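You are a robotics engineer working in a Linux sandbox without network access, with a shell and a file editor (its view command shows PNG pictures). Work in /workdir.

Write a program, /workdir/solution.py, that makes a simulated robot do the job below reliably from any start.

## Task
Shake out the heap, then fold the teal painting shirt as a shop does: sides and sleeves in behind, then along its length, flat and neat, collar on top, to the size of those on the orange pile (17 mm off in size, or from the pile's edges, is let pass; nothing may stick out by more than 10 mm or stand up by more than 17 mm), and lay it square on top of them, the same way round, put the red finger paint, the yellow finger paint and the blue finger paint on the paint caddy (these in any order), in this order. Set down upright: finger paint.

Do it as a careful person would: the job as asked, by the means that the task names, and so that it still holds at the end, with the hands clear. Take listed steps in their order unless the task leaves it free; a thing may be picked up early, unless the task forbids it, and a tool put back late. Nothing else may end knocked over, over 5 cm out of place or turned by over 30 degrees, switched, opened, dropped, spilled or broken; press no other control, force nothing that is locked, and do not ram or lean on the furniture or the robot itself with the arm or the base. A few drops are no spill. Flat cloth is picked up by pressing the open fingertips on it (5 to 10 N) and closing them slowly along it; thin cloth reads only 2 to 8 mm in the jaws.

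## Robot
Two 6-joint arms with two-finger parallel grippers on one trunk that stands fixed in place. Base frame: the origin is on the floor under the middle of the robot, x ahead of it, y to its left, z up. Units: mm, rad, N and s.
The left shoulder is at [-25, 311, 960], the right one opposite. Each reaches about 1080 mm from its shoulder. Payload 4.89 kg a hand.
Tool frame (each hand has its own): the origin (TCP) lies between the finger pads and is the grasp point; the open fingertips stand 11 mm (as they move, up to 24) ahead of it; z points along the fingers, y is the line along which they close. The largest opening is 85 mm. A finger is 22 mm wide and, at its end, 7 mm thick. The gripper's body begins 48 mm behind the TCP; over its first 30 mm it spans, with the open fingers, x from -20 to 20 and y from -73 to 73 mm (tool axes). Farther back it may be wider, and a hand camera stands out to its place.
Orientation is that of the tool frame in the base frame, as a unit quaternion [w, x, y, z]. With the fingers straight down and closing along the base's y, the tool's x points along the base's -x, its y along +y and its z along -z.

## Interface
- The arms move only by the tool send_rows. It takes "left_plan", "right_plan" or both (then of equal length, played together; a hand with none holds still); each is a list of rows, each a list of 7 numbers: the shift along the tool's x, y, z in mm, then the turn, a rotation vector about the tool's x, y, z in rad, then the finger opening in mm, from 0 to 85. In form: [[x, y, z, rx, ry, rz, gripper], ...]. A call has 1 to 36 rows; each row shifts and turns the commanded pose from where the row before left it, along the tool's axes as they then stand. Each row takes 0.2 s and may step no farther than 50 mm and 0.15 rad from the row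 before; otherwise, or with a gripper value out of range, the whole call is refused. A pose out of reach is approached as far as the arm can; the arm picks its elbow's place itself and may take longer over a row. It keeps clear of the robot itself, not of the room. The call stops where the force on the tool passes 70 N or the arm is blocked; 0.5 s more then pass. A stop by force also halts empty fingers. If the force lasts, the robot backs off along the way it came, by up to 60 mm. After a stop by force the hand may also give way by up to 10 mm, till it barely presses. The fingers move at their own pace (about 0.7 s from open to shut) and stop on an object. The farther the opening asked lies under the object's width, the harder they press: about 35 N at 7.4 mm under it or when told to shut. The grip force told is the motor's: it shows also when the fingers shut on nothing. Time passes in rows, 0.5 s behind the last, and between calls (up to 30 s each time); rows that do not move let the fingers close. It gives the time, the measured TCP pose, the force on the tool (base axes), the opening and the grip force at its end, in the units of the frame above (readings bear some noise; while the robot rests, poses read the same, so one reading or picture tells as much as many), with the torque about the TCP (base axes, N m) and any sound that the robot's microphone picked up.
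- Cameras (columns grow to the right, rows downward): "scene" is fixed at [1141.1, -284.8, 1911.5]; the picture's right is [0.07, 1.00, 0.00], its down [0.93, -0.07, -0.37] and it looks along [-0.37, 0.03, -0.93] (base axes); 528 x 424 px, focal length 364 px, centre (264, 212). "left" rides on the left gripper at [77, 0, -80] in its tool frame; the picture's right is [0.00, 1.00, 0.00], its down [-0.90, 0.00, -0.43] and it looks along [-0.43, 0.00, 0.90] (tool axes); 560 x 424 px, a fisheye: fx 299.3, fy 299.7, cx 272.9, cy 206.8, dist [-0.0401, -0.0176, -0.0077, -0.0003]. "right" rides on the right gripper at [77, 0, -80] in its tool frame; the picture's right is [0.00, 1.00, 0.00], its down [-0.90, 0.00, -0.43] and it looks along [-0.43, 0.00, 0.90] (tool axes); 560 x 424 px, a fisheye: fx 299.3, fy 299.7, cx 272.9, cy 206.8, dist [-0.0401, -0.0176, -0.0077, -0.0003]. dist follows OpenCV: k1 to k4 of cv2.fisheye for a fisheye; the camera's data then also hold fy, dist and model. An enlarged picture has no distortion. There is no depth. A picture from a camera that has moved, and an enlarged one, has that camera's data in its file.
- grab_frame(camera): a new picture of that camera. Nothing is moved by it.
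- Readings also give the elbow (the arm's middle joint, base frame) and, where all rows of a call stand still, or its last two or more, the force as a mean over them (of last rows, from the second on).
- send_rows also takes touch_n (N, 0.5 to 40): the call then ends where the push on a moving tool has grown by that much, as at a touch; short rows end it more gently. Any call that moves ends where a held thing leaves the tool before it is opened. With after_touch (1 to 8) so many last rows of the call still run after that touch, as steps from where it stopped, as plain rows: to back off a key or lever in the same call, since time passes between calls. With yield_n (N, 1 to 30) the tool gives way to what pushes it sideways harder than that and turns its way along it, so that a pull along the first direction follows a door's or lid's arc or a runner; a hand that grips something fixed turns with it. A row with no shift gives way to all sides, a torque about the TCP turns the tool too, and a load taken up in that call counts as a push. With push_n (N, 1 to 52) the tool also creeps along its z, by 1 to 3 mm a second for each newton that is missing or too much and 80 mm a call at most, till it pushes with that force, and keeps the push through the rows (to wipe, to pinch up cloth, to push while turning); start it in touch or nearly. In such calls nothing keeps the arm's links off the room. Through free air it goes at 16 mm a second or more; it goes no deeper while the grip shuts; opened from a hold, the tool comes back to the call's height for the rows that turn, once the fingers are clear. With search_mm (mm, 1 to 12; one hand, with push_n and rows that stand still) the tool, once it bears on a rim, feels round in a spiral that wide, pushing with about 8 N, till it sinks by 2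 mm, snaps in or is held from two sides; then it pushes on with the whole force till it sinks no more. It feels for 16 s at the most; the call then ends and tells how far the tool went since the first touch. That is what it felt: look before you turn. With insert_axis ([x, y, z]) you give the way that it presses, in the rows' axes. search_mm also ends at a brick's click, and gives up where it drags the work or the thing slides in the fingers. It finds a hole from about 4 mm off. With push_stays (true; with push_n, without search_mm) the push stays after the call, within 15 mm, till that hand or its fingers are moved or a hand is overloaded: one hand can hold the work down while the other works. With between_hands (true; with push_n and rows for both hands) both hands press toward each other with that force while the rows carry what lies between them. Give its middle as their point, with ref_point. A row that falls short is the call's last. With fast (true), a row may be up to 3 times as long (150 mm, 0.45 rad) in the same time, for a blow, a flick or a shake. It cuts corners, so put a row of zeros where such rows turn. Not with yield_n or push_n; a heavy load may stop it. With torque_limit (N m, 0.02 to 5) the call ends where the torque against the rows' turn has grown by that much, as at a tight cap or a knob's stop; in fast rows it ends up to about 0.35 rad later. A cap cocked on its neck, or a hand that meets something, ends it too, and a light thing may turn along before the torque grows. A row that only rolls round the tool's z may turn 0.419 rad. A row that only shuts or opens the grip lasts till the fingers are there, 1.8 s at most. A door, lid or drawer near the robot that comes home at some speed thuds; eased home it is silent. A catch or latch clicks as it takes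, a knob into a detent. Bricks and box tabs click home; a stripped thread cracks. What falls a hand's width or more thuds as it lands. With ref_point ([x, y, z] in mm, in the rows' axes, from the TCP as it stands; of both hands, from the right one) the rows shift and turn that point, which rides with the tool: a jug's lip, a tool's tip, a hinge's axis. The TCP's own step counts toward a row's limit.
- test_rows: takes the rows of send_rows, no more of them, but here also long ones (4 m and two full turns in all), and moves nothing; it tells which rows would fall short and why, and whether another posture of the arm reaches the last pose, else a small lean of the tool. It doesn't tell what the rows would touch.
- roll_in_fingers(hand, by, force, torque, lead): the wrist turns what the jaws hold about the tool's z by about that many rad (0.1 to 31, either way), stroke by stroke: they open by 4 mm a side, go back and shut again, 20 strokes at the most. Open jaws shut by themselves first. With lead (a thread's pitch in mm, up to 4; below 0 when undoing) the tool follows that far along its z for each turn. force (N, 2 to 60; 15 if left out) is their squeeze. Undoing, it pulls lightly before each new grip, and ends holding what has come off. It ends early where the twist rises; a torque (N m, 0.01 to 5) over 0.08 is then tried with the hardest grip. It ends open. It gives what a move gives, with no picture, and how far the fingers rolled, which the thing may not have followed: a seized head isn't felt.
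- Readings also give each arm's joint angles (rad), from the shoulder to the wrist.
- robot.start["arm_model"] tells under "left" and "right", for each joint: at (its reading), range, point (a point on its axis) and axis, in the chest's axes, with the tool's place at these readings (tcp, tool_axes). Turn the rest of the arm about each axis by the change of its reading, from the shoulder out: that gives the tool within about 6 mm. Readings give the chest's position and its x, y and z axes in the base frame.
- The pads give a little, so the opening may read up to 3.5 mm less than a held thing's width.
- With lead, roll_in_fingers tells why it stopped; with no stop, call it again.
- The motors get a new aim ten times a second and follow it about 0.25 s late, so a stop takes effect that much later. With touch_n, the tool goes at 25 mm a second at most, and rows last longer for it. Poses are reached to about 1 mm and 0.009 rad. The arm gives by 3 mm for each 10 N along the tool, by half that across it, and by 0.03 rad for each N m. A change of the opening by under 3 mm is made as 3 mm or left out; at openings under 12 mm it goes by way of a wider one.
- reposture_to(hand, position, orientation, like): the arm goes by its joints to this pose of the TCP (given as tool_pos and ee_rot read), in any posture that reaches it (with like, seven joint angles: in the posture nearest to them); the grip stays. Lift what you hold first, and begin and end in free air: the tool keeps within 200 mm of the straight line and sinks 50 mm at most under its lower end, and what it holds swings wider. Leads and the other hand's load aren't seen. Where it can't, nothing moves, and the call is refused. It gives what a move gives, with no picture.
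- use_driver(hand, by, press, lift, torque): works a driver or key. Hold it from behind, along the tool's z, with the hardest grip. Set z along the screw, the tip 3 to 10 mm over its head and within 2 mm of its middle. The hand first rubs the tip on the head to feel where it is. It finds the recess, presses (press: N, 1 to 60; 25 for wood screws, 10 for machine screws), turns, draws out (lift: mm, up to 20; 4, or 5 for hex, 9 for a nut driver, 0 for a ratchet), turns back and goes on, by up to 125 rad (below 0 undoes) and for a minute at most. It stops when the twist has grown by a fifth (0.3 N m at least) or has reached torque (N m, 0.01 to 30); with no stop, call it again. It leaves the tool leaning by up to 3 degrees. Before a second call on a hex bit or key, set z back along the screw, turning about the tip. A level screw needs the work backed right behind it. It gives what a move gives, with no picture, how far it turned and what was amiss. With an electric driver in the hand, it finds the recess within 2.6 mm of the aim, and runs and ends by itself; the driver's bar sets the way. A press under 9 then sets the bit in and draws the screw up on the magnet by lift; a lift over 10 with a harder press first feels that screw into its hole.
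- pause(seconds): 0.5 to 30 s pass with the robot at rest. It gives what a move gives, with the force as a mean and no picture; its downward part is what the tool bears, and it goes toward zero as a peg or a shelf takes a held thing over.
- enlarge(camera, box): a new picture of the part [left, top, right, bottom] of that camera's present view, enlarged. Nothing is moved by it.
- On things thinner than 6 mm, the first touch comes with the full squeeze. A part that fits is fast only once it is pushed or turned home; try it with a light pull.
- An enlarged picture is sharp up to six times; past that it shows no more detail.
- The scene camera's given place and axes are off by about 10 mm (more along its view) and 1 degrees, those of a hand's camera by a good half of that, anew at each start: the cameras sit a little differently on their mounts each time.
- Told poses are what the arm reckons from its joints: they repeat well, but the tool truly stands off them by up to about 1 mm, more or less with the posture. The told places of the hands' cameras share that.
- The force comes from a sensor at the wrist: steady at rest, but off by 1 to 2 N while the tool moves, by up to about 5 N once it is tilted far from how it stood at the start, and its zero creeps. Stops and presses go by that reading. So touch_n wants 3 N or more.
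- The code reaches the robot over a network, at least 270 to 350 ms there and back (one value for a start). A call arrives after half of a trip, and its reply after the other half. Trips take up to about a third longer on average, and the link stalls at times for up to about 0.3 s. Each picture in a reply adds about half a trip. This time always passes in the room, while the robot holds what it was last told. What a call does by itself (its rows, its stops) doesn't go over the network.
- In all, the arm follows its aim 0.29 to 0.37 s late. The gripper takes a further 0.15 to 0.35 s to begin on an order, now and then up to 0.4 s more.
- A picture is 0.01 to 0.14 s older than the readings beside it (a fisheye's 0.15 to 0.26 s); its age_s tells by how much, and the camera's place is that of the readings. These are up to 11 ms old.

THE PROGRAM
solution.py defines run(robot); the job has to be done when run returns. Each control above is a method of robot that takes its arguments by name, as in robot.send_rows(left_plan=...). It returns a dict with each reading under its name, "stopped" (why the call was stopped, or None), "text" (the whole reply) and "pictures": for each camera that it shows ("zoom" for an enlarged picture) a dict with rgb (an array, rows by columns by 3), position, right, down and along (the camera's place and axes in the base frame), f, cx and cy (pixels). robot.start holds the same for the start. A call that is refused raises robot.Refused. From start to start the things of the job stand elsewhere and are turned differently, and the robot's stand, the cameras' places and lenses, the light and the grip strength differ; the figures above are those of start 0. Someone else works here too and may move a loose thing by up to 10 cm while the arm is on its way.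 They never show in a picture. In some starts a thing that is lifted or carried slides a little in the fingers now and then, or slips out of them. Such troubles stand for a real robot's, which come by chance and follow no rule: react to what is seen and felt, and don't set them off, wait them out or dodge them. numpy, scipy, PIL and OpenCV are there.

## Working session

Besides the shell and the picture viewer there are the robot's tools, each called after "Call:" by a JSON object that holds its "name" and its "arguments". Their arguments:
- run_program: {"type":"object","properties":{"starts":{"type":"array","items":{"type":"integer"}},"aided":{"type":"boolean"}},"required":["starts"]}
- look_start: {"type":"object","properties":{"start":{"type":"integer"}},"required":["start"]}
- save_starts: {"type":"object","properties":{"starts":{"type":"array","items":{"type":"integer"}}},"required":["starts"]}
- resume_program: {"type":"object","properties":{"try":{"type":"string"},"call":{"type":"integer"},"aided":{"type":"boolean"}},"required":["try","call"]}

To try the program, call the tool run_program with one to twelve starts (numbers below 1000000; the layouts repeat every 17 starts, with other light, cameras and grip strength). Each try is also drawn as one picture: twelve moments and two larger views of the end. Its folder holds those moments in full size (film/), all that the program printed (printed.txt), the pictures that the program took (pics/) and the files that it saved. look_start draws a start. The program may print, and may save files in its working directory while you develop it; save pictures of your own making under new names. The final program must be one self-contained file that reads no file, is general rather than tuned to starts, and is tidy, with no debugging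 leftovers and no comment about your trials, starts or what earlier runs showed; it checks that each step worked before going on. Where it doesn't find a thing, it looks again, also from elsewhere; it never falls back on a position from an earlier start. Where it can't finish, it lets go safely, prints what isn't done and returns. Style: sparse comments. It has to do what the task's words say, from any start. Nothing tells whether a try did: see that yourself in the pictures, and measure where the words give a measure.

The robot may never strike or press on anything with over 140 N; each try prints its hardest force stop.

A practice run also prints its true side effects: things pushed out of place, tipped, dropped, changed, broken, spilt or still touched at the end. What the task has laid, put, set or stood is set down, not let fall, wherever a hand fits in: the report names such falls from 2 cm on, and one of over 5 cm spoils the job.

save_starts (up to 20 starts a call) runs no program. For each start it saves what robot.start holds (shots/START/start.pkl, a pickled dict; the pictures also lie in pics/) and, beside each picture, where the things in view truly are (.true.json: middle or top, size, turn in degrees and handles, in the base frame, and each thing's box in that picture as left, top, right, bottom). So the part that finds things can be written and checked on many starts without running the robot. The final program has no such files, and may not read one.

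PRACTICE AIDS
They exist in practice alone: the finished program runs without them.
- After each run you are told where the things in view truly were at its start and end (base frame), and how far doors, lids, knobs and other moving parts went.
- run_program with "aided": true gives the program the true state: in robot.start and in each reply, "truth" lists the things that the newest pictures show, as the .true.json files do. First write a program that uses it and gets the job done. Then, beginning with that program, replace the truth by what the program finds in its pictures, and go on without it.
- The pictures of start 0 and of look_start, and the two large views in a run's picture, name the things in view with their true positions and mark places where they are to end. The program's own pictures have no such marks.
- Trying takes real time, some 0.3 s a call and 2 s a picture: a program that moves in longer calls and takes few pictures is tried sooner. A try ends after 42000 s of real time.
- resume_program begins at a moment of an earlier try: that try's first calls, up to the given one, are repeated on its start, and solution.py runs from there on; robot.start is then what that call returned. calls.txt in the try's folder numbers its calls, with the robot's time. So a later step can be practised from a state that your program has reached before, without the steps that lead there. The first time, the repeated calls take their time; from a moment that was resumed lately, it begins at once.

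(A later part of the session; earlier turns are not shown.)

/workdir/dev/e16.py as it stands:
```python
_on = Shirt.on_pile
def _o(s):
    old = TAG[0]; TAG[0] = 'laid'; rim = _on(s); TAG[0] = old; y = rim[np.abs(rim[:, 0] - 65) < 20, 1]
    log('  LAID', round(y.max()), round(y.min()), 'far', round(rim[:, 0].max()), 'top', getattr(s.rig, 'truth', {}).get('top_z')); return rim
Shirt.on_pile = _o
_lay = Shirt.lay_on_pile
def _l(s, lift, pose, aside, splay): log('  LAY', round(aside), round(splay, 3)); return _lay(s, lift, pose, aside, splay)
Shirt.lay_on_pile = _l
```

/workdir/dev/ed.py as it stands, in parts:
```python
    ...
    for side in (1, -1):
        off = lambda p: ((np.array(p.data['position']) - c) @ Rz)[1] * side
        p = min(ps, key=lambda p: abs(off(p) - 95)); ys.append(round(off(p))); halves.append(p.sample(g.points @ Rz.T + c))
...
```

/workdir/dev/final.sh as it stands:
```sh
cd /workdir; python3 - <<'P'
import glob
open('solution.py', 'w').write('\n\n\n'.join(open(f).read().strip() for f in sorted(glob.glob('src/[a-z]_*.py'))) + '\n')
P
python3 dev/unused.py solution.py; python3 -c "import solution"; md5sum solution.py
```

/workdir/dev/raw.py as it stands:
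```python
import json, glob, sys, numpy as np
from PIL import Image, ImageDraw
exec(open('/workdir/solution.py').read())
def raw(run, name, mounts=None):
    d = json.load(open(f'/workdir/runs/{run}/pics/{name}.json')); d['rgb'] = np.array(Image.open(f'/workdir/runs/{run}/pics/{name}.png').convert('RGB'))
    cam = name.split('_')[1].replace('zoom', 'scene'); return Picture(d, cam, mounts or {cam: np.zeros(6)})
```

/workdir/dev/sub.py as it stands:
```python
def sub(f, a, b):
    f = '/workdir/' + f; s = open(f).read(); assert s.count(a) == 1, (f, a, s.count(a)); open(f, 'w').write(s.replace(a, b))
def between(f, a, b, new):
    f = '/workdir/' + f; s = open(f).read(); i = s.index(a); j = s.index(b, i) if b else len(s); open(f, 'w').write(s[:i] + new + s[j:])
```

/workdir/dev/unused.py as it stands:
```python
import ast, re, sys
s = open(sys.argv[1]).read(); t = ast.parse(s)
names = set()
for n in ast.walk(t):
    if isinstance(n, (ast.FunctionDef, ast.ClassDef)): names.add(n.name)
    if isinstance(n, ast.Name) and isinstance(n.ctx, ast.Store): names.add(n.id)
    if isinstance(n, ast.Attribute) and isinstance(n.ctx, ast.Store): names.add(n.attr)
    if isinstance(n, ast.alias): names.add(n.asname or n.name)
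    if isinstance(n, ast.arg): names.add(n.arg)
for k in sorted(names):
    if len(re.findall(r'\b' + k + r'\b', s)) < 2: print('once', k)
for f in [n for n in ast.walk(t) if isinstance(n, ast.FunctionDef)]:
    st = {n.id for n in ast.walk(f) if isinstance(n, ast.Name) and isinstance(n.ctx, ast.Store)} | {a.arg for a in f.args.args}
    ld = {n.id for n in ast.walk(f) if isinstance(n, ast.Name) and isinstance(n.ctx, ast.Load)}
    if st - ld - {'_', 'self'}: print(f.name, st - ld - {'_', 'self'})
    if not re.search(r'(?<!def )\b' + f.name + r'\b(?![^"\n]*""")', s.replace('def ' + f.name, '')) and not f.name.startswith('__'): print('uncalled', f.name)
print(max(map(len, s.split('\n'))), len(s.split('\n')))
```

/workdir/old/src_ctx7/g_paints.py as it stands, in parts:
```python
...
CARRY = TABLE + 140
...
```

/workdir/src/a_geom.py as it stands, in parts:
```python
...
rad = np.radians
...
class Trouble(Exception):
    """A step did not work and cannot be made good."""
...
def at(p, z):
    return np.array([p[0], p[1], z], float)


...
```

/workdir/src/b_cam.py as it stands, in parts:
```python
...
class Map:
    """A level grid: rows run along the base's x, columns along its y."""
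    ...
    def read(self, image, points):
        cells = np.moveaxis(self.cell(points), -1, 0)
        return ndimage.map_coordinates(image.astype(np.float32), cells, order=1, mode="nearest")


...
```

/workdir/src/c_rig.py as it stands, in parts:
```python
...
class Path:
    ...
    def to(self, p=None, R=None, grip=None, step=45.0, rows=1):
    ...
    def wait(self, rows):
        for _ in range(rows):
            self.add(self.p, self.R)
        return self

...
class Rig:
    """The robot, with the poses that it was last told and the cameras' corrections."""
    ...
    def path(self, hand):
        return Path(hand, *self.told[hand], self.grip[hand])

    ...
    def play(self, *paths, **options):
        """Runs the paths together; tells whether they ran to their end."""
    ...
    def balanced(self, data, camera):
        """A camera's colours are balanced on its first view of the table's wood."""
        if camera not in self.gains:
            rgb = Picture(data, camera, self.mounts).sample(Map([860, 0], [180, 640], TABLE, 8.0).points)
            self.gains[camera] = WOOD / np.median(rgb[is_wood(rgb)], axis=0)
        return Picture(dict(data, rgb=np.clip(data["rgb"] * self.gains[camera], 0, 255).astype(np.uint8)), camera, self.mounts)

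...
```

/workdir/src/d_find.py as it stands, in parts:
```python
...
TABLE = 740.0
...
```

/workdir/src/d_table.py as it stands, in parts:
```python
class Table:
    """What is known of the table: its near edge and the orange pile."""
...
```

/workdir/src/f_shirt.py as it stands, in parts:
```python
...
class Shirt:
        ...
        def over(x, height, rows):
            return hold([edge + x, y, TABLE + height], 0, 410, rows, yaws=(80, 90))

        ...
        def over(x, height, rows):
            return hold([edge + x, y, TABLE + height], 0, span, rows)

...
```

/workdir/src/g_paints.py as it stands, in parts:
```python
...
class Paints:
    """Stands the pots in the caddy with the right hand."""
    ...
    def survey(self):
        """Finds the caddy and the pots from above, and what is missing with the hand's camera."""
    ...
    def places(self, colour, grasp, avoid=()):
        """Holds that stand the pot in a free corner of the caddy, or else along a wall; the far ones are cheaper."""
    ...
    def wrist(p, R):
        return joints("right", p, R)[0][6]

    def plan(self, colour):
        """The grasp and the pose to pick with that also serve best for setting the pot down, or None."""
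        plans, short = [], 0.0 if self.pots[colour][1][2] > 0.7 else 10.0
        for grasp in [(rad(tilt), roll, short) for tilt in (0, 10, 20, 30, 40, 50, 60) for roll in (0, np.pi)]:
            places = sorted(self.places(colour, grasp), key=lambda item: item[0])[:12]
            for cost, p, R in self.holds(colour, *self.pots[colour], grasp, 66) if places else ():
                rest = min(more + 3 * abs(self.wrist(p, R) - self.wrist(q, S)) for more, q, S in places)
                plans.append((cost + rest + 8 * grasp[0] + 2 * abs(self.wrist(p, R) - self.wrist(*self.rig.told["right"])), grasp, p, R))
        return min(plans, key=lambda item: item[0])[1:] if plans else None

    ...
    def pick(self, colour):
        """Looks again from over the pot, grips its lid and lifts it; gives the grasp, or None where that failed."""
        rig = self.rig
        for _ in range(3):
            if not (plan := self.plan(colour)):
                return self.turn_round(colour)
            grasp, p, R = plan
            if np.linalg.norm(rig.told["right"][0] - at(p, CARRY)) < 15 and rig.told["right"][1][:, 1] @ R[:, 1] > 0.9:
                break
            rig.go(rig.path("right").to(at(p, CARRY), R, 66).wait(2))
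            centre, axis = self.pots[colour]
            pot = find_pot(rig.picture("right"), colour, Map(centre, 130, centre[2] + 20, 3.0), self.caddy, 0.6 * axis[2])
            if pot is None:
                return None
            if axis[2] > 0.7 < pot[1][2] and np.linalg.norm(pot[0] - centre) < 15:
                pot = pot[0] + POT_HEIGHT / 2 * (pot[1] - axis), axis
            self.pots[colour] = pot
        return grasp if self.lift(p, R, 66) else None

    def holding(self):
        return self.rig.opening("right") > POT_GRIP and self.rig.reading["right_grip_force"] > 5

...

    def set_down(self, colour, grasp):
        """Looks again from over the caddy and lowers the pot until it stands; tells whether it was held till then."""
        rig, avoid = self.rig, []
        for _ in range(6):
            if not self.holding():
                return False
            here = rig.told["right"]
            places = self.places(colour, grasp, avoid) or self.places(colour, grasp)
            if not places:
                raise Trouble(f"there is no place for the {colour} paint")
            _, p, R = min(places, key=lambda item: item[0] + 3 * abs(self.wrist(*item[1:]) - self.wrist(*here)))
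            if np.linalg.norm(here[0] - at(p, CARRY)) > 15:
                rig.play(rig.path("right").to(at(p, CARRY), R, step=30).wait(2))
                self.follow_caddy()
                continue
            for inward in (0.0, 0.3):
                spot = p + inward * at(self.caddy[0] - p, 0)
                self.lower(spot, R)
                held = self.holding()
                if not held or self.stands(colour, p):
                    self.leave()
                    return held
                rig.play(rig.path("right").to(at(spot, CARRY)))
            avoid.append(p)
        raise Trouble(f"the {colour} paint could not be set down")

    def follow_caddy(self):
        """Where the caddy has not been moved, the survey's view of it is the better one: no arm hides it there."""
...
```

```bash
cd /workdir && ls; ls -d tries/055* runs/055* 2>/dev/null; grep -n "CARRY\|POT_GRIP\|CADDY_RIM\|CADDY_FLOOR" src/a_geom.py src/d_pots.py | head -20; cat src/d_pots.py
```

```text
dev
old
pics
runs
shots
solution.py
src
start0
runs/055_start561
runs/055_start562
runs/055_start563
runs/055_start564
runs/055_start565
runs/055_start566
runs/055_start567
runs/055_start568
runs/055_start569
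runs/055_start570
runs/055_start573
runs/055_start577
src/d_pots.py:1:POT_RADIUS, POT_HEIGHT, POT_GRIP, CARRY = 21.0, 52.0, 37.0, TABLE + 144
src/d_pots.py:3:CADDY, CADDY_FLOOR, CADDY_RIM = np.array([130.0, 125.0]), TABLE + 11, TABLE + 36
src/d_pots.py:70:    floor = CADDY_FLOOR if inside(caddy, seen) else TABLE + 6 * (is_pale(picture.sample(ring)).mean() > 0.4)
src/d_pots.py:114:            places = at(near, CADDY_RIM) + grid.points @ rz(az).T
POT_RADIUS, POT_HEIGHT, POT_GRIP, CARRY = 21.0, 52.0, 37.0, TABLE + 144
PAINT_HUES = {"red": (358, 18), "yellow": (52, 11.5), "blue": (222, 20)}
CADDY, CADDY_FLOOR, CADDY_RIM = np.array([130.0, 125.0]), TABLE + 11, TABLE + 36


def pot_skin():
    """Points on the painted parts of a pot, about its middle, and their normals times their areas."""
    skin = []
    for e in map(heading, rad(np.arange(0, 360, 10))):
        skin += [(20.5 * e + z * UP, 3 * 3.6 * e) for z in (-24.5, -21.5, -18.5, 9.5, 12.5, 15.5, 18.5, 21.5, 24.5)]
        skin += [(r * e + 26 * end * UP, 3 * 0.175 * r * end * UP) for r in np.arange(1.5, 21, 3) for end in (1, -1)]
    return np.array(skin).swapaxes(0, 1)


POT_SKIN = pot_skin()


def upright_to(axis):
    """The least turn that takes the vertical to an axis."""
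    return turn(np.arccos(np.clip(axis[2], -1, 1)) * heading(azimuth(axis) + np.pi / 2))


def paint(picture, colour):
    """How much each pixel looks like the paint."""
    h, s, v = hsv(cv2.GaussianBlur(picture.rgb, (0, 0), 0.8))
    hue, width = PAINT_HUES[colour]
    # Glare pales a blue lid the most.
    palest = 0.2 - 0.16 * (v > 0.4) * (colour == "blue")
    return (np.clip((width - hue_gap(h, hue)) / 3 + 0.5, 0, 1) * np.clip((s - palest) / 0.15, 0, 1) * (v > 0.1)).astype(np.float32)


def inside(caddy, p, margin=0.0):
    return bool((np.abs((p - caddy[0]) @ rz(caddy[1]))[:2] < CADDY / 2 - margin).all())


def agreement(picture, painted, centres, axis):
    """How well the paint in a picture agrees with a pot at each of the centres."""
    points, normals = POT_SKIN @ upright_to(axis).T
    facing = np.maximum(0, normals @ unit(picture.pose()[0] - centres.mean(0)))
    # Paint in the shade often doesn't show, so missing it costs little there.
    lit = np.clip(normals[:, 2] / np.linalg.norm(normals, axis=1), 0.15, 1)
    seen = picture.sample(centres[:, None] + points, painted)
    return (seen - lit * (1 - seen)) @ facing / (np.pi * POT_RADIUS ** 2)


def find_pot(picture, colour, grid, caddy, standing=0.2):
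    """The middle and the axis, toward the lid, of a pot within the grid, or None; standing favours an upright one."""
    painted = paint(picture, colour)

    def resting(p, axis):
        return at(p, floor + POT_HEIGHT / 2 * abs(axis[2]) + POT_RADIUS * np.hypot(*axis[:2]))

    def refined(p, axis):
        def placed(x):
            leaning = unit(axis + upright_to(axis) @ [x[2], x[3], 0] / 40)
            leaning = leaning if axis[2] else unit(at(leaning, 0))
            return resting(p[:2] + x[:2], leaning), leaning

        def misfit(x):
            centre, leaning = placed(x)
            return 0.002 * np.hypot(x[2], x[3]) * abs(axis[2]) - agreement(picture, painted, centre[None], leaning)[0]

        fit = minimize(misfit, np.zeros(4), method="Nelder-Mead", options=dict(initial_simplex=4 * np.eye(5, 4), xatol=0.2, fatol=0.002))
        return -fit.fun, *placed(fit.x)

    cover = picture.sample(grid.points, painted)
    cover = ndimage.uniform_filter(cover, int(40 / grid.step)) - ndimage.uniform_filter(cover, int(90 / grid.step))
    seen = grid.place(np.unravel_index(np.argmax(cover), cover.shape))
    ring = at(seen, TABLE) + [[36 * heading(az) for az in rad(np.arange(0, 360, 10))]]
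    floor = CADDY_FLOOR if inside(caddy, seen) else TABLE + 6 * (is_pale(picture.sample(ring)).mean() > 0.4)
    trials = []
    for axis in [UP] + [heading(az) for az in rad(np.arange(0, 360, 20))]:
        centres = Map(seen, 40, resting(seen, axis)[2], 4.0).points.reshape(-1, 3)
        scores = agreement(picture, painted, centres, axis)
        trials.append((scores.max() + axis[2], centres[scores.argmax()], axis))
    score, centre, axis = max((refined(p, axis) for _, p, axis in sorted(trials, key=lambda t: -t[0])[:3]),
                              key=lambda fit: fit[0] + standing * fit[2][2])
    return (centre, axis) if score > 0.4 and np.linalg.norm(centre - seen) < 90 else None


def lid_height(picture, colour, near):
    """The height of the level lid of a pot that is held at or under a place."""
    ring = np.array([heading(az) for az in rad(np.arange(0, 360, 10))])
    places = np.concatenate([Map(near, 12, z, 2.0).points.reshape(-1, 3) for z in near[2] + np.arange(-30, 7, 2)])[:, None]
    painted = paint(picture, colour)
    # The pot's side shows beyond the lid's near edge.
    side = 18 * UP * (ring @ (picture.pose()[0] - near) > POT_RADIUS)[:, None]
    within = picture.sample(places + (POT_RADIUS - 2) * ring, painted) + picture.sample(places + (POT_RADIUS - 2) * ring - side, painted)
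    beyond = picture.sample(places + (POT_RADIUS + 2) * ring - side, painted)
    return places[np.argmax((within - 2 * beyond).sum(1)), 0, 2]


def rim_scores(picture, places, az, step):
    """How well a caddy fits at each place: its rim is light, and a dark wall shows on the camera's side of it."""
    tone = np.log(picture.sample(places).astype(np.float32)[..., :2].sum(-1) + 30)
    view = (picture.pose()[0] - places) @ rz(az)
    score = 0.0
    for axis in (0, 1):
        ridge = -ndimage.gaussian_filter1d(tone, 2.2 / step, axis, order=2) / step ** 2
        wall = np.clip(view[..., axis] / view[..., 2] / 0.2, -1, 1)
        drop = tone - np.where(wall > 0, np.roll(tone, -round(5 / step), axis), np.roll(tone, round(5 / step), axis))
        line = np.tanh(ridge / 0.025) + np.abs(wall) * np.tanh(drop / 0.4)
        line = np.sqrt(np.maximum(0.01, ndimage.uniform_filter1d(line, int(106 / step), 1 - axis)))
        score += sum(np.roll(line, round(side * (CADDY[axis] / 2 - 2.5) / step), axis) for side in (1, -1)) / 4
    return score


def find_caddy(pictures, near, half):
    """The middle and heading of the caddy, or None."""
    headings = rad(np.arange(0, 180, 3))
    for step, reach in ((1.5, half), (1.0, 6)):
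        grid, rim, fits = Map([0, 0], reach + 75, 0.0, step), int(72 / step), []
        for az in headings:
            places = at(near, CADDY_RIM) + grid.points @ rz(az).T
            score = np.mean([rim_scores(picture, places, az, step) for picture in pictures], axis=0)[rim:-rim, rim:-rim]
            fits.append((score.max(), places[rim:-rim, rim:-rim].reshape(-1, 3)[score.argmax()], az))
        score, near, az = max(fits, key=lambda fit: fit[0])
        headings = az + rad(np.arange(-3, 4))
    return (near, az) if score > 0.8 else None
```

```bash
cd /workdir && cat dev/p1.py dev/mk.sh dev/d.sh; cat src/d_table.py; sed -n 1,40p src/a_geom.py
```

```text
traced(Table, 'survey'); traced(Paints, 'pick', 'set_down', 'follow_caddy')
_ps = Paints.survey
def _s(self):
    TAG[0] = 'psurvey'; _ps(self); log('pots', {c: (I(p), round(np.degrees(np.arccos(min(1, a[2]))))) for c, (p, a) in self.pots.items()}, 'caddy', I(self.caddy[0]), round(np.degrees(self.caddy[1])))
Paints.survey = _s
def run(robot):
    rig = Rig(robot); t = Table(rig)
    try: t.survey(); Paints(rig, t).put_away(); print('all in')
    except Trouble as e: log('TROUBLE', e); print(e); TAG[0] = 'trouble'; rig.picture('scene')
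    finally: dump()
#!/bin/bash
cd /workdir; cat src/[a-y]_*.py dev/dbg.py "$@" > solution.py; python3 -c "compile(open('solution.py').read(),'s','exec')"
cd /workdir; python3 dev/dry.py ${1:-all} 2>&1 | tr '\n' ' ' | sed 's/# /\n/g; s/GRASP//g; s/all in//g; s/SPARE/\n   SPARE/g'
class Table:
    """What is known of the table: its near edge and the orange pile."""

    def __init__(self, rig):
        self.rig, self.overview = rig, rig.picture("scene")
        self.edge = self.pile = self.facing = self.rim = self.right = None

    def look(self, centre, half, z=TABLE + 4, step=1.0):
        grid = Map(centre, half, z, step)
        corners = grid.points[::grid.shape[0] - 1, ::grid.shape[1] - 1].reshape(-1, 3)
        return self.rig.close_up(self.overview, corners), grid

    def survey(self):
        """Views the table with all cameras, makes them agree, and finds the edge and the pile."""
        rig = self.rig
        orange = find_orange(self.overview)
        if orange is None:
            self.stand_back()
            orange = find_orange(rig.picture("scene"))
        if orange is None:
            raise Trouble("the orange pile was not found")
        pile, right = orange.mean(0), orange[:, 1].min()
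        edge = find_edge(self.overview, [right - 380, right - 40])
        targets = {"left": at(pile, TABLE) + [-110, 130, 0], "right": np.array([edge + 200, right - 230, TABLE])}
        pictures = [self.look(targets["right"], 330)[0], self.look(targets["left"] + [60, 30, 0], 260)[0]]
        for off, tilt, roll, distance in ((0, 25, 80, 330), (0, 10, 0, 430), (35, 20, -60, 330)):
            paths = []
            for hand, target in targets.items():
                R = aim(outward(hand, target) - SIDE[hand] * rad(off), rad(tilt), -SIDE[hand] * rad(roll))
                paths.append(rig.path(hand).to(viewing(target, R, distance + 40 * (hand == "left")), R, 85).wait(2))
            rig.go(*paths)
            pictures += [rig.picture(hand) for hand in HANDS]
        calibrate(pictures, rig.mounts, Map([880, right - 60], [340, 620], TABLE, 2.0))
        self.edge, self.right, self.pile = find_edge(pictures[0], [right - 380, right - 40]), right, pile
        self.clear_view()
        if not (self.find_pile() or any(self.find_pile(picture) for picture in pictures if picture.camera == "left")):
            raise Trouble("the orange pile was not found")

    def find_pile(self, picture=None):
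        """Looks where the pile was; tells whether its print was seen."""
        picture, grid = picture or self.look(self.pile, 240, PILE_TOP)[0], Map(self.pile, 240, PILE_TOP)
        parts = blobs(opened(is_orange(picture.sample(grid.points)), 4), 8000)
        found = parts and find_print(picture, grid, parts[0])
        if found:
            self.pile, self.facing = found
            self.rim = picture.on_plane(picture.pixels(outline(hull(parts[0]), grid)), PILE_TOP - 12)
            self.right = self.rim[:, 1].min()
        return bool(found)

    def reach_left(self):
        """How much reach the right hand has left over the pile's far half."""
        return joints("right", self.pile + [50, -60, 230], aim(self.facing, 1.1))[1]

    def floor(self, points):
        """The height of what lies under the points."""
        gap = (np.abs((points - self.pile) @ rz(self.facing))[:, :2] - FOLDED / 2).max(1)
        z = TABLE + (PILE_TOP + 8 - TABLE) * np.clip((52 - gap) / 30, 0, 1)
        return np.where(points[:, 0] > self.edge - 10, z, 0.0)

    def stand_back(self):
        self.rig.go(*(path.to([330, 400 * SIDE[path.hand], 1100], DOWN) for path in self.rig.paths()))

    def clear_view(self, paths=None):
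        left, right = paths or self.rig.paths()
        left.to([self.edge - 100, self.right + 130, 960], aim(rad(-60)))
        right.to([self.edge - 70, self.right - 480, 960], aim(rad(100)))
        self.rig.go(left, right)


"""Shakes out the teal shirt, folds it onto the orange pile and stands the finger paints in the caddy."""

from contextlib import suppress
from itertools import product

import cv2
import numpy as np
from scipy import ndimage
from scipy.optimize import least_squares, minimize
from scipy.signal import find_peaks
from scipy.spatial import cKDTree
from scipy.spatial.transform import Rotation
from scipy.stats import theilslopes

rad = np.radians
UP = np.array([0.0, 0.0, 1.0])
DOWN = np.diag([-1.0, 1.0, -1.0])
HANDS = ("left", "right")
SIDE = {"left": 1, "right": -1}


class Trouble(Exception):
    """A step did not work and cannot be made good."""


# ---------------------------------------------------------------- geometry

def unit(v):
    v = np.asarray(v, float)
    return v / (np.linalg.norm(v) + 1e-12)


def turn(vector):
    return Rotation.from_rotvec(vector).as_matrix()


def turn_of(R):
    return Rotation.from_matrix(R).as_rotvec()
```

```bash
cd /workdir && tail -50 runs/055_start565/calls.txt | cut -c1-200; cat runs/055_start565/printed.txt; ls runs/055_start565; cat dev/mo.py dev/r564.py
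```

```text
78 215.1 s grab_frame
79 215.6 s enlarge
80 218.3 s send_rows
81 222.3 s send_rows
82 224.1 s send_rows
83 226.0 s send_rows
84 230.1 s send_rows
85 230.4 s enlarge
86 237.5 s send_rows
87 237.8 s grab_frame
88 240.8 s send_rows
89 243.5 s send_rows
90 245.3 s send_rows
91 247.1 s send_rows
92 250.1 s send_rows
93 250.3 s grab_frame
94 251.0 s enlarge
95 254.0 s send_rows
96 258.0 s send_rows
97 259.6 s send_rows
98 261.6 s send_rows
99 265.6 s send_rows
100 265.9 s enlarge
101 272.1 s send_rows
102 272.4 s grab_frame
103 275.3 s send_rows
104 278.1 s send_rows
105 279.6 s send_rows
106 281.4 s send_rows
107 284.3 s send_rows
108 284.6 s grab_frame
109 285.1 s enlarge
110 288.2 s send_rows
111 288.5 s grab_frame
112 289.0 s enlarge
113 292.2 s send_rows
114 292.5 s grab_frame
115 293.0 s enlarge
116 296.1 s send_rows
117 296.4 s grab_frame
118 296.9 s enlarge
119 299.9 s send_rows
120 300.3 s grab_frame
121 300.8 s enlarge
122 304.0 s send_rows
123 304.3 s grab_frame
124 304.7 s enlarge
125 309.6 s send_rows
126 314.3 s send_rows
127 317.7 s send_rows
The folded shirt measures 227 x 186 mm and lies within 9 mm of the pile's edges.
Stopped: the yellow paint could not be set down. Not done: put the paints on the caddy.
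calls.txt
film
film.png
pics
printed.txt
solution.py
"""mo.py run: recomputes the survey of an unaided try and prints a restore()."""
exec(open('/workdir/dev/raw.py').read().replace("open('/workdir/solution.py')", "open('/workdir/old/final_055.py')")); import os
r = sys.argv[1]; names = sorted(os.path.basename(f)[:-4] for f in glob.glob(f'/workdir/runs/{r}/pics/*.png'))[3:]
rig = Rig.__new__(Rig); rig.gains = {}; rig.mounts = {n: np.zeros(6) for n in ('scene',) + HANDS}
P = [rig.balanced(raw(r, n).data, n.split('_')[1].replace('zoom', 'scene')) for n in names[:10]]
o = find_orange(P[0]); right = o[:, 1].min(); calibrate(P[1:9], rig.mounts, Map([880, right - 60], [340, 620], TABLE, 2.0))
t = Table.__new__(Table); t.pile = o.mean(0); t.find_pile(P[9]); edge = find_edge(P[1], [right - 380, right - 40])
print(f'''def restore(robot):
    rig = Rig(robot); rig.mounts.update({{k: np.array(v) for k, v in { {k: v.round(5).tolist() for k, v in rig.mounts.items()} }.items()}})
    rig.gains.update({{k: np.array(v) for k, v in { {k: v.round(4).tolist() for k, v in rig.gains.items()} }.items()}})
    t = Table(rig); t.edge, t.right, t.pile, t.facing = {edge}, {t.right:.1f}, np.array({t.pile.round(1).tolist()}), {t.facing:.3f}; return rig, t
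''')
def restore(robot):
    rig = Rig(robot); rig.mounts.update({k: np.array(v) for k, v in {'scene': [-1.04155, 2.03558, 13.49302, -0.01013, -0.00972, -0.00331], 'left': [-4.05544, -4.45462, 3.10138, 0.00112, -0.00069, 0.00231], 'right': [-1.63689, -6.84276, 2.23335, 0.00579, 0.0096, 0.00943]}.items()})
    rig.gains.update({k: np.array(v) for k, v in {'scene': [1.0516, 1.0709, 1.1149], 'left': [1.094, 1.0794, 0.9898], 'right': [0.8316, 0.7907, 0.7348]}.items()})
    t = Table(rig); t.edge, t.right, t.pile, t.facing = 641.0, -203.9, np.array([901.7, -94.7, 774.0]), -0.135; return rig, t
```

```bash
cd /workdir && bash dev/final.sh && cat dev/raw.py && ls runs/055_start565/pics | tail -40 | tr '\n' ' ' && python3 dev/mo.py 055_start565 > dev/r565.py; cat dev/r565.py
```

```text
uncalled run
139 1522
405c9de086c83f090d72d8ccfbd39472  solution.py
import json, glob, sys, numpy as np
from PIL import Image, ImageDraw
exec(open('/workdir/solution.py').read())
def raw(run, name, mounts=None):
    d = json.load(open(f'/workdir/runs/{run}/pics/{name}.json')); d['rgb'] = np.array(Image.open(f'/workdir/runs/{run}/pics/{name}.png').convert('RGB'))
    cam = name.split('_')[1].replace('zoom', 'scene'); return Picture(d, cam, mounts or {cam: np.zeros(6)})
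102_right.json 102_right.png 104_zoom.json 104_zoom.png 111_zoom.json 111_zoom.png 113_right.json 113_right.png 120_right.json 120_right.png 121_zoom.json 121_zoom.png 128_zoom.json 128_zoom.png 131_right.json 131_right.png 137_right.json 137_right.png 138_zoom.json 138_zoom.png 141_right.json 141_right.png 142_zoom.json 142_zoom.png 144_right.json 144_right.png 145_zoom.json 145_zoom.png 147_right.json 147_right.png 148_zoom.json 148_zoom.png 150_right.json 150_right.png 151_zoom.json 151_zoom.png 154_right.json 154_right.png 155_zoom.json 155_zoom.png def restore(robot):
    rig = Rig(robot); rig.mounts.update({k: np.array(v) for k, v in {'scene': [2.27411, 5.61231, 15.48704, -0.0146, 0.00367, -0.00401], 'left': [-0.64687, 0.36936, -9.16761, 0.0036, -0.00795, -0.00299], 'right': [2.40908, -3.3319, 11.07278, -0.00686, 0.00538, -0.0043]}.items()})
    rig.gains.update({k: np.array(v) for k, v in {'scene': [1.0382, 0.9855, 0.9238], 'left': [0.9477, 0.9128, 0.8509], 'right': [0.8069, 0.7861, 0.6831]}.items()})
    t = Table(rig); t.edge, t.right, t.pile, t.facing = 590.0, 79.6, np.array([923.0, 182.4, 774.0]), 0.140; return rig, t
```

```bash
cd /workdir && cat > dev/o565.py <<'E'
exec(open('/workdir/dev/raw.py').read())
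r='055_start565'
rig = Rig.__new__(Rig)
rig.mounts={k: np.array(v) for k, v in {'scene': [2.27411, 5.61231, 15.48704, -0.0146, 0.00367, -0.00401], 'left': [-0.64687, 0.36936, -9.16761, 0.0036, -0.00795, -0.00299], 'right': [2.40908, -3.3319, 11.07278, -0.00686, 0.00538, -0.0043]}.items()}
rig.gains={k: np.array(v) for k, v in {'scene': [1.0382, 0.9855, 0.9238], 'left': [0.9477, 0.9128, 0.8509], 'right': [0.8069, 0.7861, 0.6831]}.items()}
def P(n): return rig.balanced(raw(r, n).data, n.split('_')[1].replace('zoom', 'scene'))
t = Table.__new__(Table); t.edge, t.right = 590.0, 79.6; t.clear_view=lambda: None
Z=[P(n+'_zoom') for n in ('128','138','142','145','148','151','155')]
t.look=lambda centre, half, z=TABLE+4, step=1.0: (Z.pop(0), Map(centre, half, z, step))
H=[P(n+'_right') for n in ('137','141','144','147','150','154')]
pa=Paints(rig,t); pa.survey(); print(pa.caddy, pa.pots)
for h in H:
    rig.picture=lambda c: h
    pa.follow_caddy(); print(np.round(h.data['position']), pa.caddy[0].round(1), round(np.degrees(pa.caddy[1])))
    for g in [(rad(a), ro, 0.) for a in (0,10,20,30,40) for ro in (0,np.pi)]:
        pl=sorted(pa.places('yellow', g), key=lambda i:i[0])
        if pl: print('   ', np.degrees(g[:2]).round(), [(round(c,1), p[:2].round().tolist()) for c,p,R in pl[:3]]); break
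E
python3 dev/o565.py
```

```text
(array([ 944.12939648, -529.88025568,  776.        ]), np.float64(1.239183768915974)) {'red': (array([ 962.08894025, -560.32854702,  777.01735641]), array([ 3.79208101e-04, -7.34844544e-04,  9.99999658e-01])), 'yellow': (array([ 742.76486294, -582.86311569,  772.07110999]), array([3.31308610e-03, 7.33532505e-04, 9.99994243e-01])), 'blue': (array([ 979.92591178, -506.79645608,  777.41089511]), array([-0.01687317,  0.01037823,  0.99980377]))}
[ 977. -551.  964.] [ 943.3 -530.7  776. ] 71
    [0. 0.] [(np.float64(-118.7), [927.0, -494.0]), (np.float64(-118.7), [927.0, -494.0]), (np.float64(-118.7), [927.0, -494.0])]
[ 959. -608.  964.] [ 943.5 -531.8  776. ] 71
    [0. 0.] [(np.float64(-118.1), [927.0, -496.0]), (np.float64(-118.1), [927.0, -496.0]), (np.float64(-118.1), [927.0, -496.0])]
[ 977. -552.  964.] [ 943.5 -530.2  776. ] 71
    [0. 0.] [(np.float64(-118.7), [927.0, -494.0]), (np.float64(-118.7), [927.0, -494.0]), (np.float64(-118.7), [927.0, -494.0])]
[ 959. -608.  965.] [ 943.7 -531.3  776. ] 71
    [0. 0.] [(np.float64(-118.0), [928.0, -495.0]), (np.float64(-118.0), [928.0, -495.0]), (np.float64(-118.0), [928.0, -495.0])]
[ 977. -553.  964.] [ 943.4 -530.7  776. ] 71
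    [0. 0.] [(np.float64(-118.7), [927.0, -495.0]), (np.float64(-118.7), [927.0, -495.0]), (np.float64(-118.7), [927.0, -495.0])]
[ 959. -607.  965.] [ 943.5 -531.8  776. ] 71
    [0. 0.] [(np.float64(-118.1), [927.0, -496.0]), (np.float64(-118.1), [927.0, -496.0]), (np.float64(-118.1), [927.0, -496.0])]
```

```bash
cd /workdir && python3 - <<'E'
exec(open('/workdir/dev/sub.py').read())
f='src/g_paints.py'
s=open(f).read()
a=s.index('    def set_down(self, colour, grasp):'); b=s.index('            for inward in (0.0, 0.3):')
new='''    def best_place(self, colour, grasp, avoid):
        """The pose to set the pot down with; the place that the hand is already over is favoured."""
        here = self.rig.told["right"]
        places = self.places(colour, grasp, avoid) or self.places(colour, grasp)
        if not places:
            raise Trouble(f"there is no place for the {colour} paint")
        return min(places, key=lambda item: item[0] + 3 * abs(self.wrist(*item[1:]) - self.wrist(*here)) - 6 * self.over(item[1]))[1:]

    def set_down(self, colour, grasp):
        """Looks again from over the caddy and lowers the pot until it stands; tells whether it was held till then."""
        rig, avoid = self.rig, []
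        for _ in range(3):
            for looks in range(3):
                if not self.holding():
                    return False
                p, R = self.best_place(colour, grasp, avoid)
                if self.over(p) or looks == 2:
                    break
                rig.play(rig.path("right").to(at(p, CARRY), R, step=30).wait(2))
                self.follow_caddy()
'''
s=s[:a]+new+s[b:]
s=s.replace('''            if np.linalg.norm(rig.told["right"][0] - at(p, CARRY)) < 15 and rig.told["right"][1][:, 1] @ R[:, 1] > 0.9:''','''            if self.over(p) and rig.told["right"][1][:, 1] @ R[:, 1] > 0.9:''')
s=s.replace('''    def plan(self, colour):''','''    def over(self, p):
        return np.linalg.norm(self.rig.told["right"][0] - at(p, CARRY)) < 15

    def plan(self, colour):''',1)
open(f,'w').write(s)
E
dev/mk.sh dev/e15.py dev/e16.py dev/e20.py; time bash dev/d.sh | cut -c1-200
```

```text
0 t 257   tilts [25, 30]   ahead 104 pitch 0.5  far 144   ahead 104 pitch 0.5  blue [ 30. 180.]  red [ 20. 180.]  yellow [20.  0.] 
1 t 259   tilts [25, 30]   ahead 60 pitch 1.1  far -24   ahead 48 pitch 1.1  blue [30.  0.]  yellow [40.  0.]  red [ 10. 180.] 
2 t 258   tilts [25, 30]   ahead 96 pitch 1.1  far 29   ahead 88 pitch 1.1  blue [20.  0.]  yellow [ 20. 180.]  red [0. 0.] 
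3 t 260     
   SPARE gap fold_sides -12 3 / 21 [705, -344, 808] [925, -381, 809]  tilts [35, 20]   ahead 104 pitch 1.1  far 109   ahead 104 pitch 1.1  blue [20.  0.]  red [ 20. 180.]  yellow [10.  0.] 
4 t 260   tilts [25, 30]   ahead 84 pitch 1.1  far 22   ahead 76 pitch 1.1  blue [ 10. 180.]  red [10.  0.]  yellow [0. 0.] 
5 t 268   tilts [50, 20]   ahead 104 pitch 0.5  far 238   ahead 104 pitch 0.3  blue [30.  0.]  yellow [ 30. 180.]  red [40.  0.] 
6 t 258   tilts [35, 20]   ahead 104 pitch 0.5  far 155   ahead 104 pitch 0.5    
   SPARE table fold_onto_pile left 78 17 / 19    
   SPARE table fold_onto_pile left 78 0 / 32  blue [ 40. 180.]  red [40.  0.]  yellow [ 20. 180.] 
7 t 261   tilts [25, 30]   ahead 52 pitch 1.1  far 10   ahead 44 pitch 1.1  blue [20.  0.]  red [ 20. 180.]  yellow [10.  0.] 
8 t 258   tilts [25, 30]   ahead 104 pitch 0.5  far 96   ahead 104 pitch 0.5  blue [ 20. 180.]  yellow [10.  0.]  red [0. 0.] 
9 t 256   tilts [25, 30]   ahead 104 pitch 0.7  far 80   ahead 104 pitch 0.9  blue [ 10. 180.]  yellow [10.  0.]  red [ 10. 180.] 
10 t 252   tilts [25, 30]   ahead 104 pitch 0.7  far 23   ahead 104 pitch 0.9  blue [ 20. 180.]  yellow [ 10. 180.]  red [10.  0.] 
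11 t 261   tilts [30, 25]   ahead 104 pitch 0.5  far 158   ahead 104 pitch 0.5  blue [ 30. 180.]  red [ 40. 180.]  yellow [30.  0.] 
12 t 259   tilts [25, 30]   ahead 104 pitch 0.3  far 167   ahead 104 pitch 0.3  blue [20.  0.]  red [ 10. 180.]  yellow [10.  0.] 
13 t 260   tilts [25, 30]   ahead 60 pitch 1.1  far -12   ahead 52 pitch 1.1  blue [30.  0.]  red [ 20. 180.]  yellow [20.  0.] 
14 t 258   tilts [25, 30]   ahead 104 pitch 0.5  far 62   ahead 104 pitch 0.5  blue [ 20. 180.]  yellow [10.  0.]  red [0. 0.] 
15 t 256   tilts [25, 30]   ahead 104 pitch 1.1  far 14   ahead 96 pitch 1.1  blue [10.  0.]  red [ 10. 180.]  yellow [10.  0.] 
16 t 256   tilts [30, 25]   ahead 48 pitch 1.1  far -75   ahead 28 pitch 1.1  blue [ 20. 180.]  yellow [20.  0.]  red [ 10. 180.] 
real	2m8.155s
user	2m7.865s
sys	0m0.616s
```

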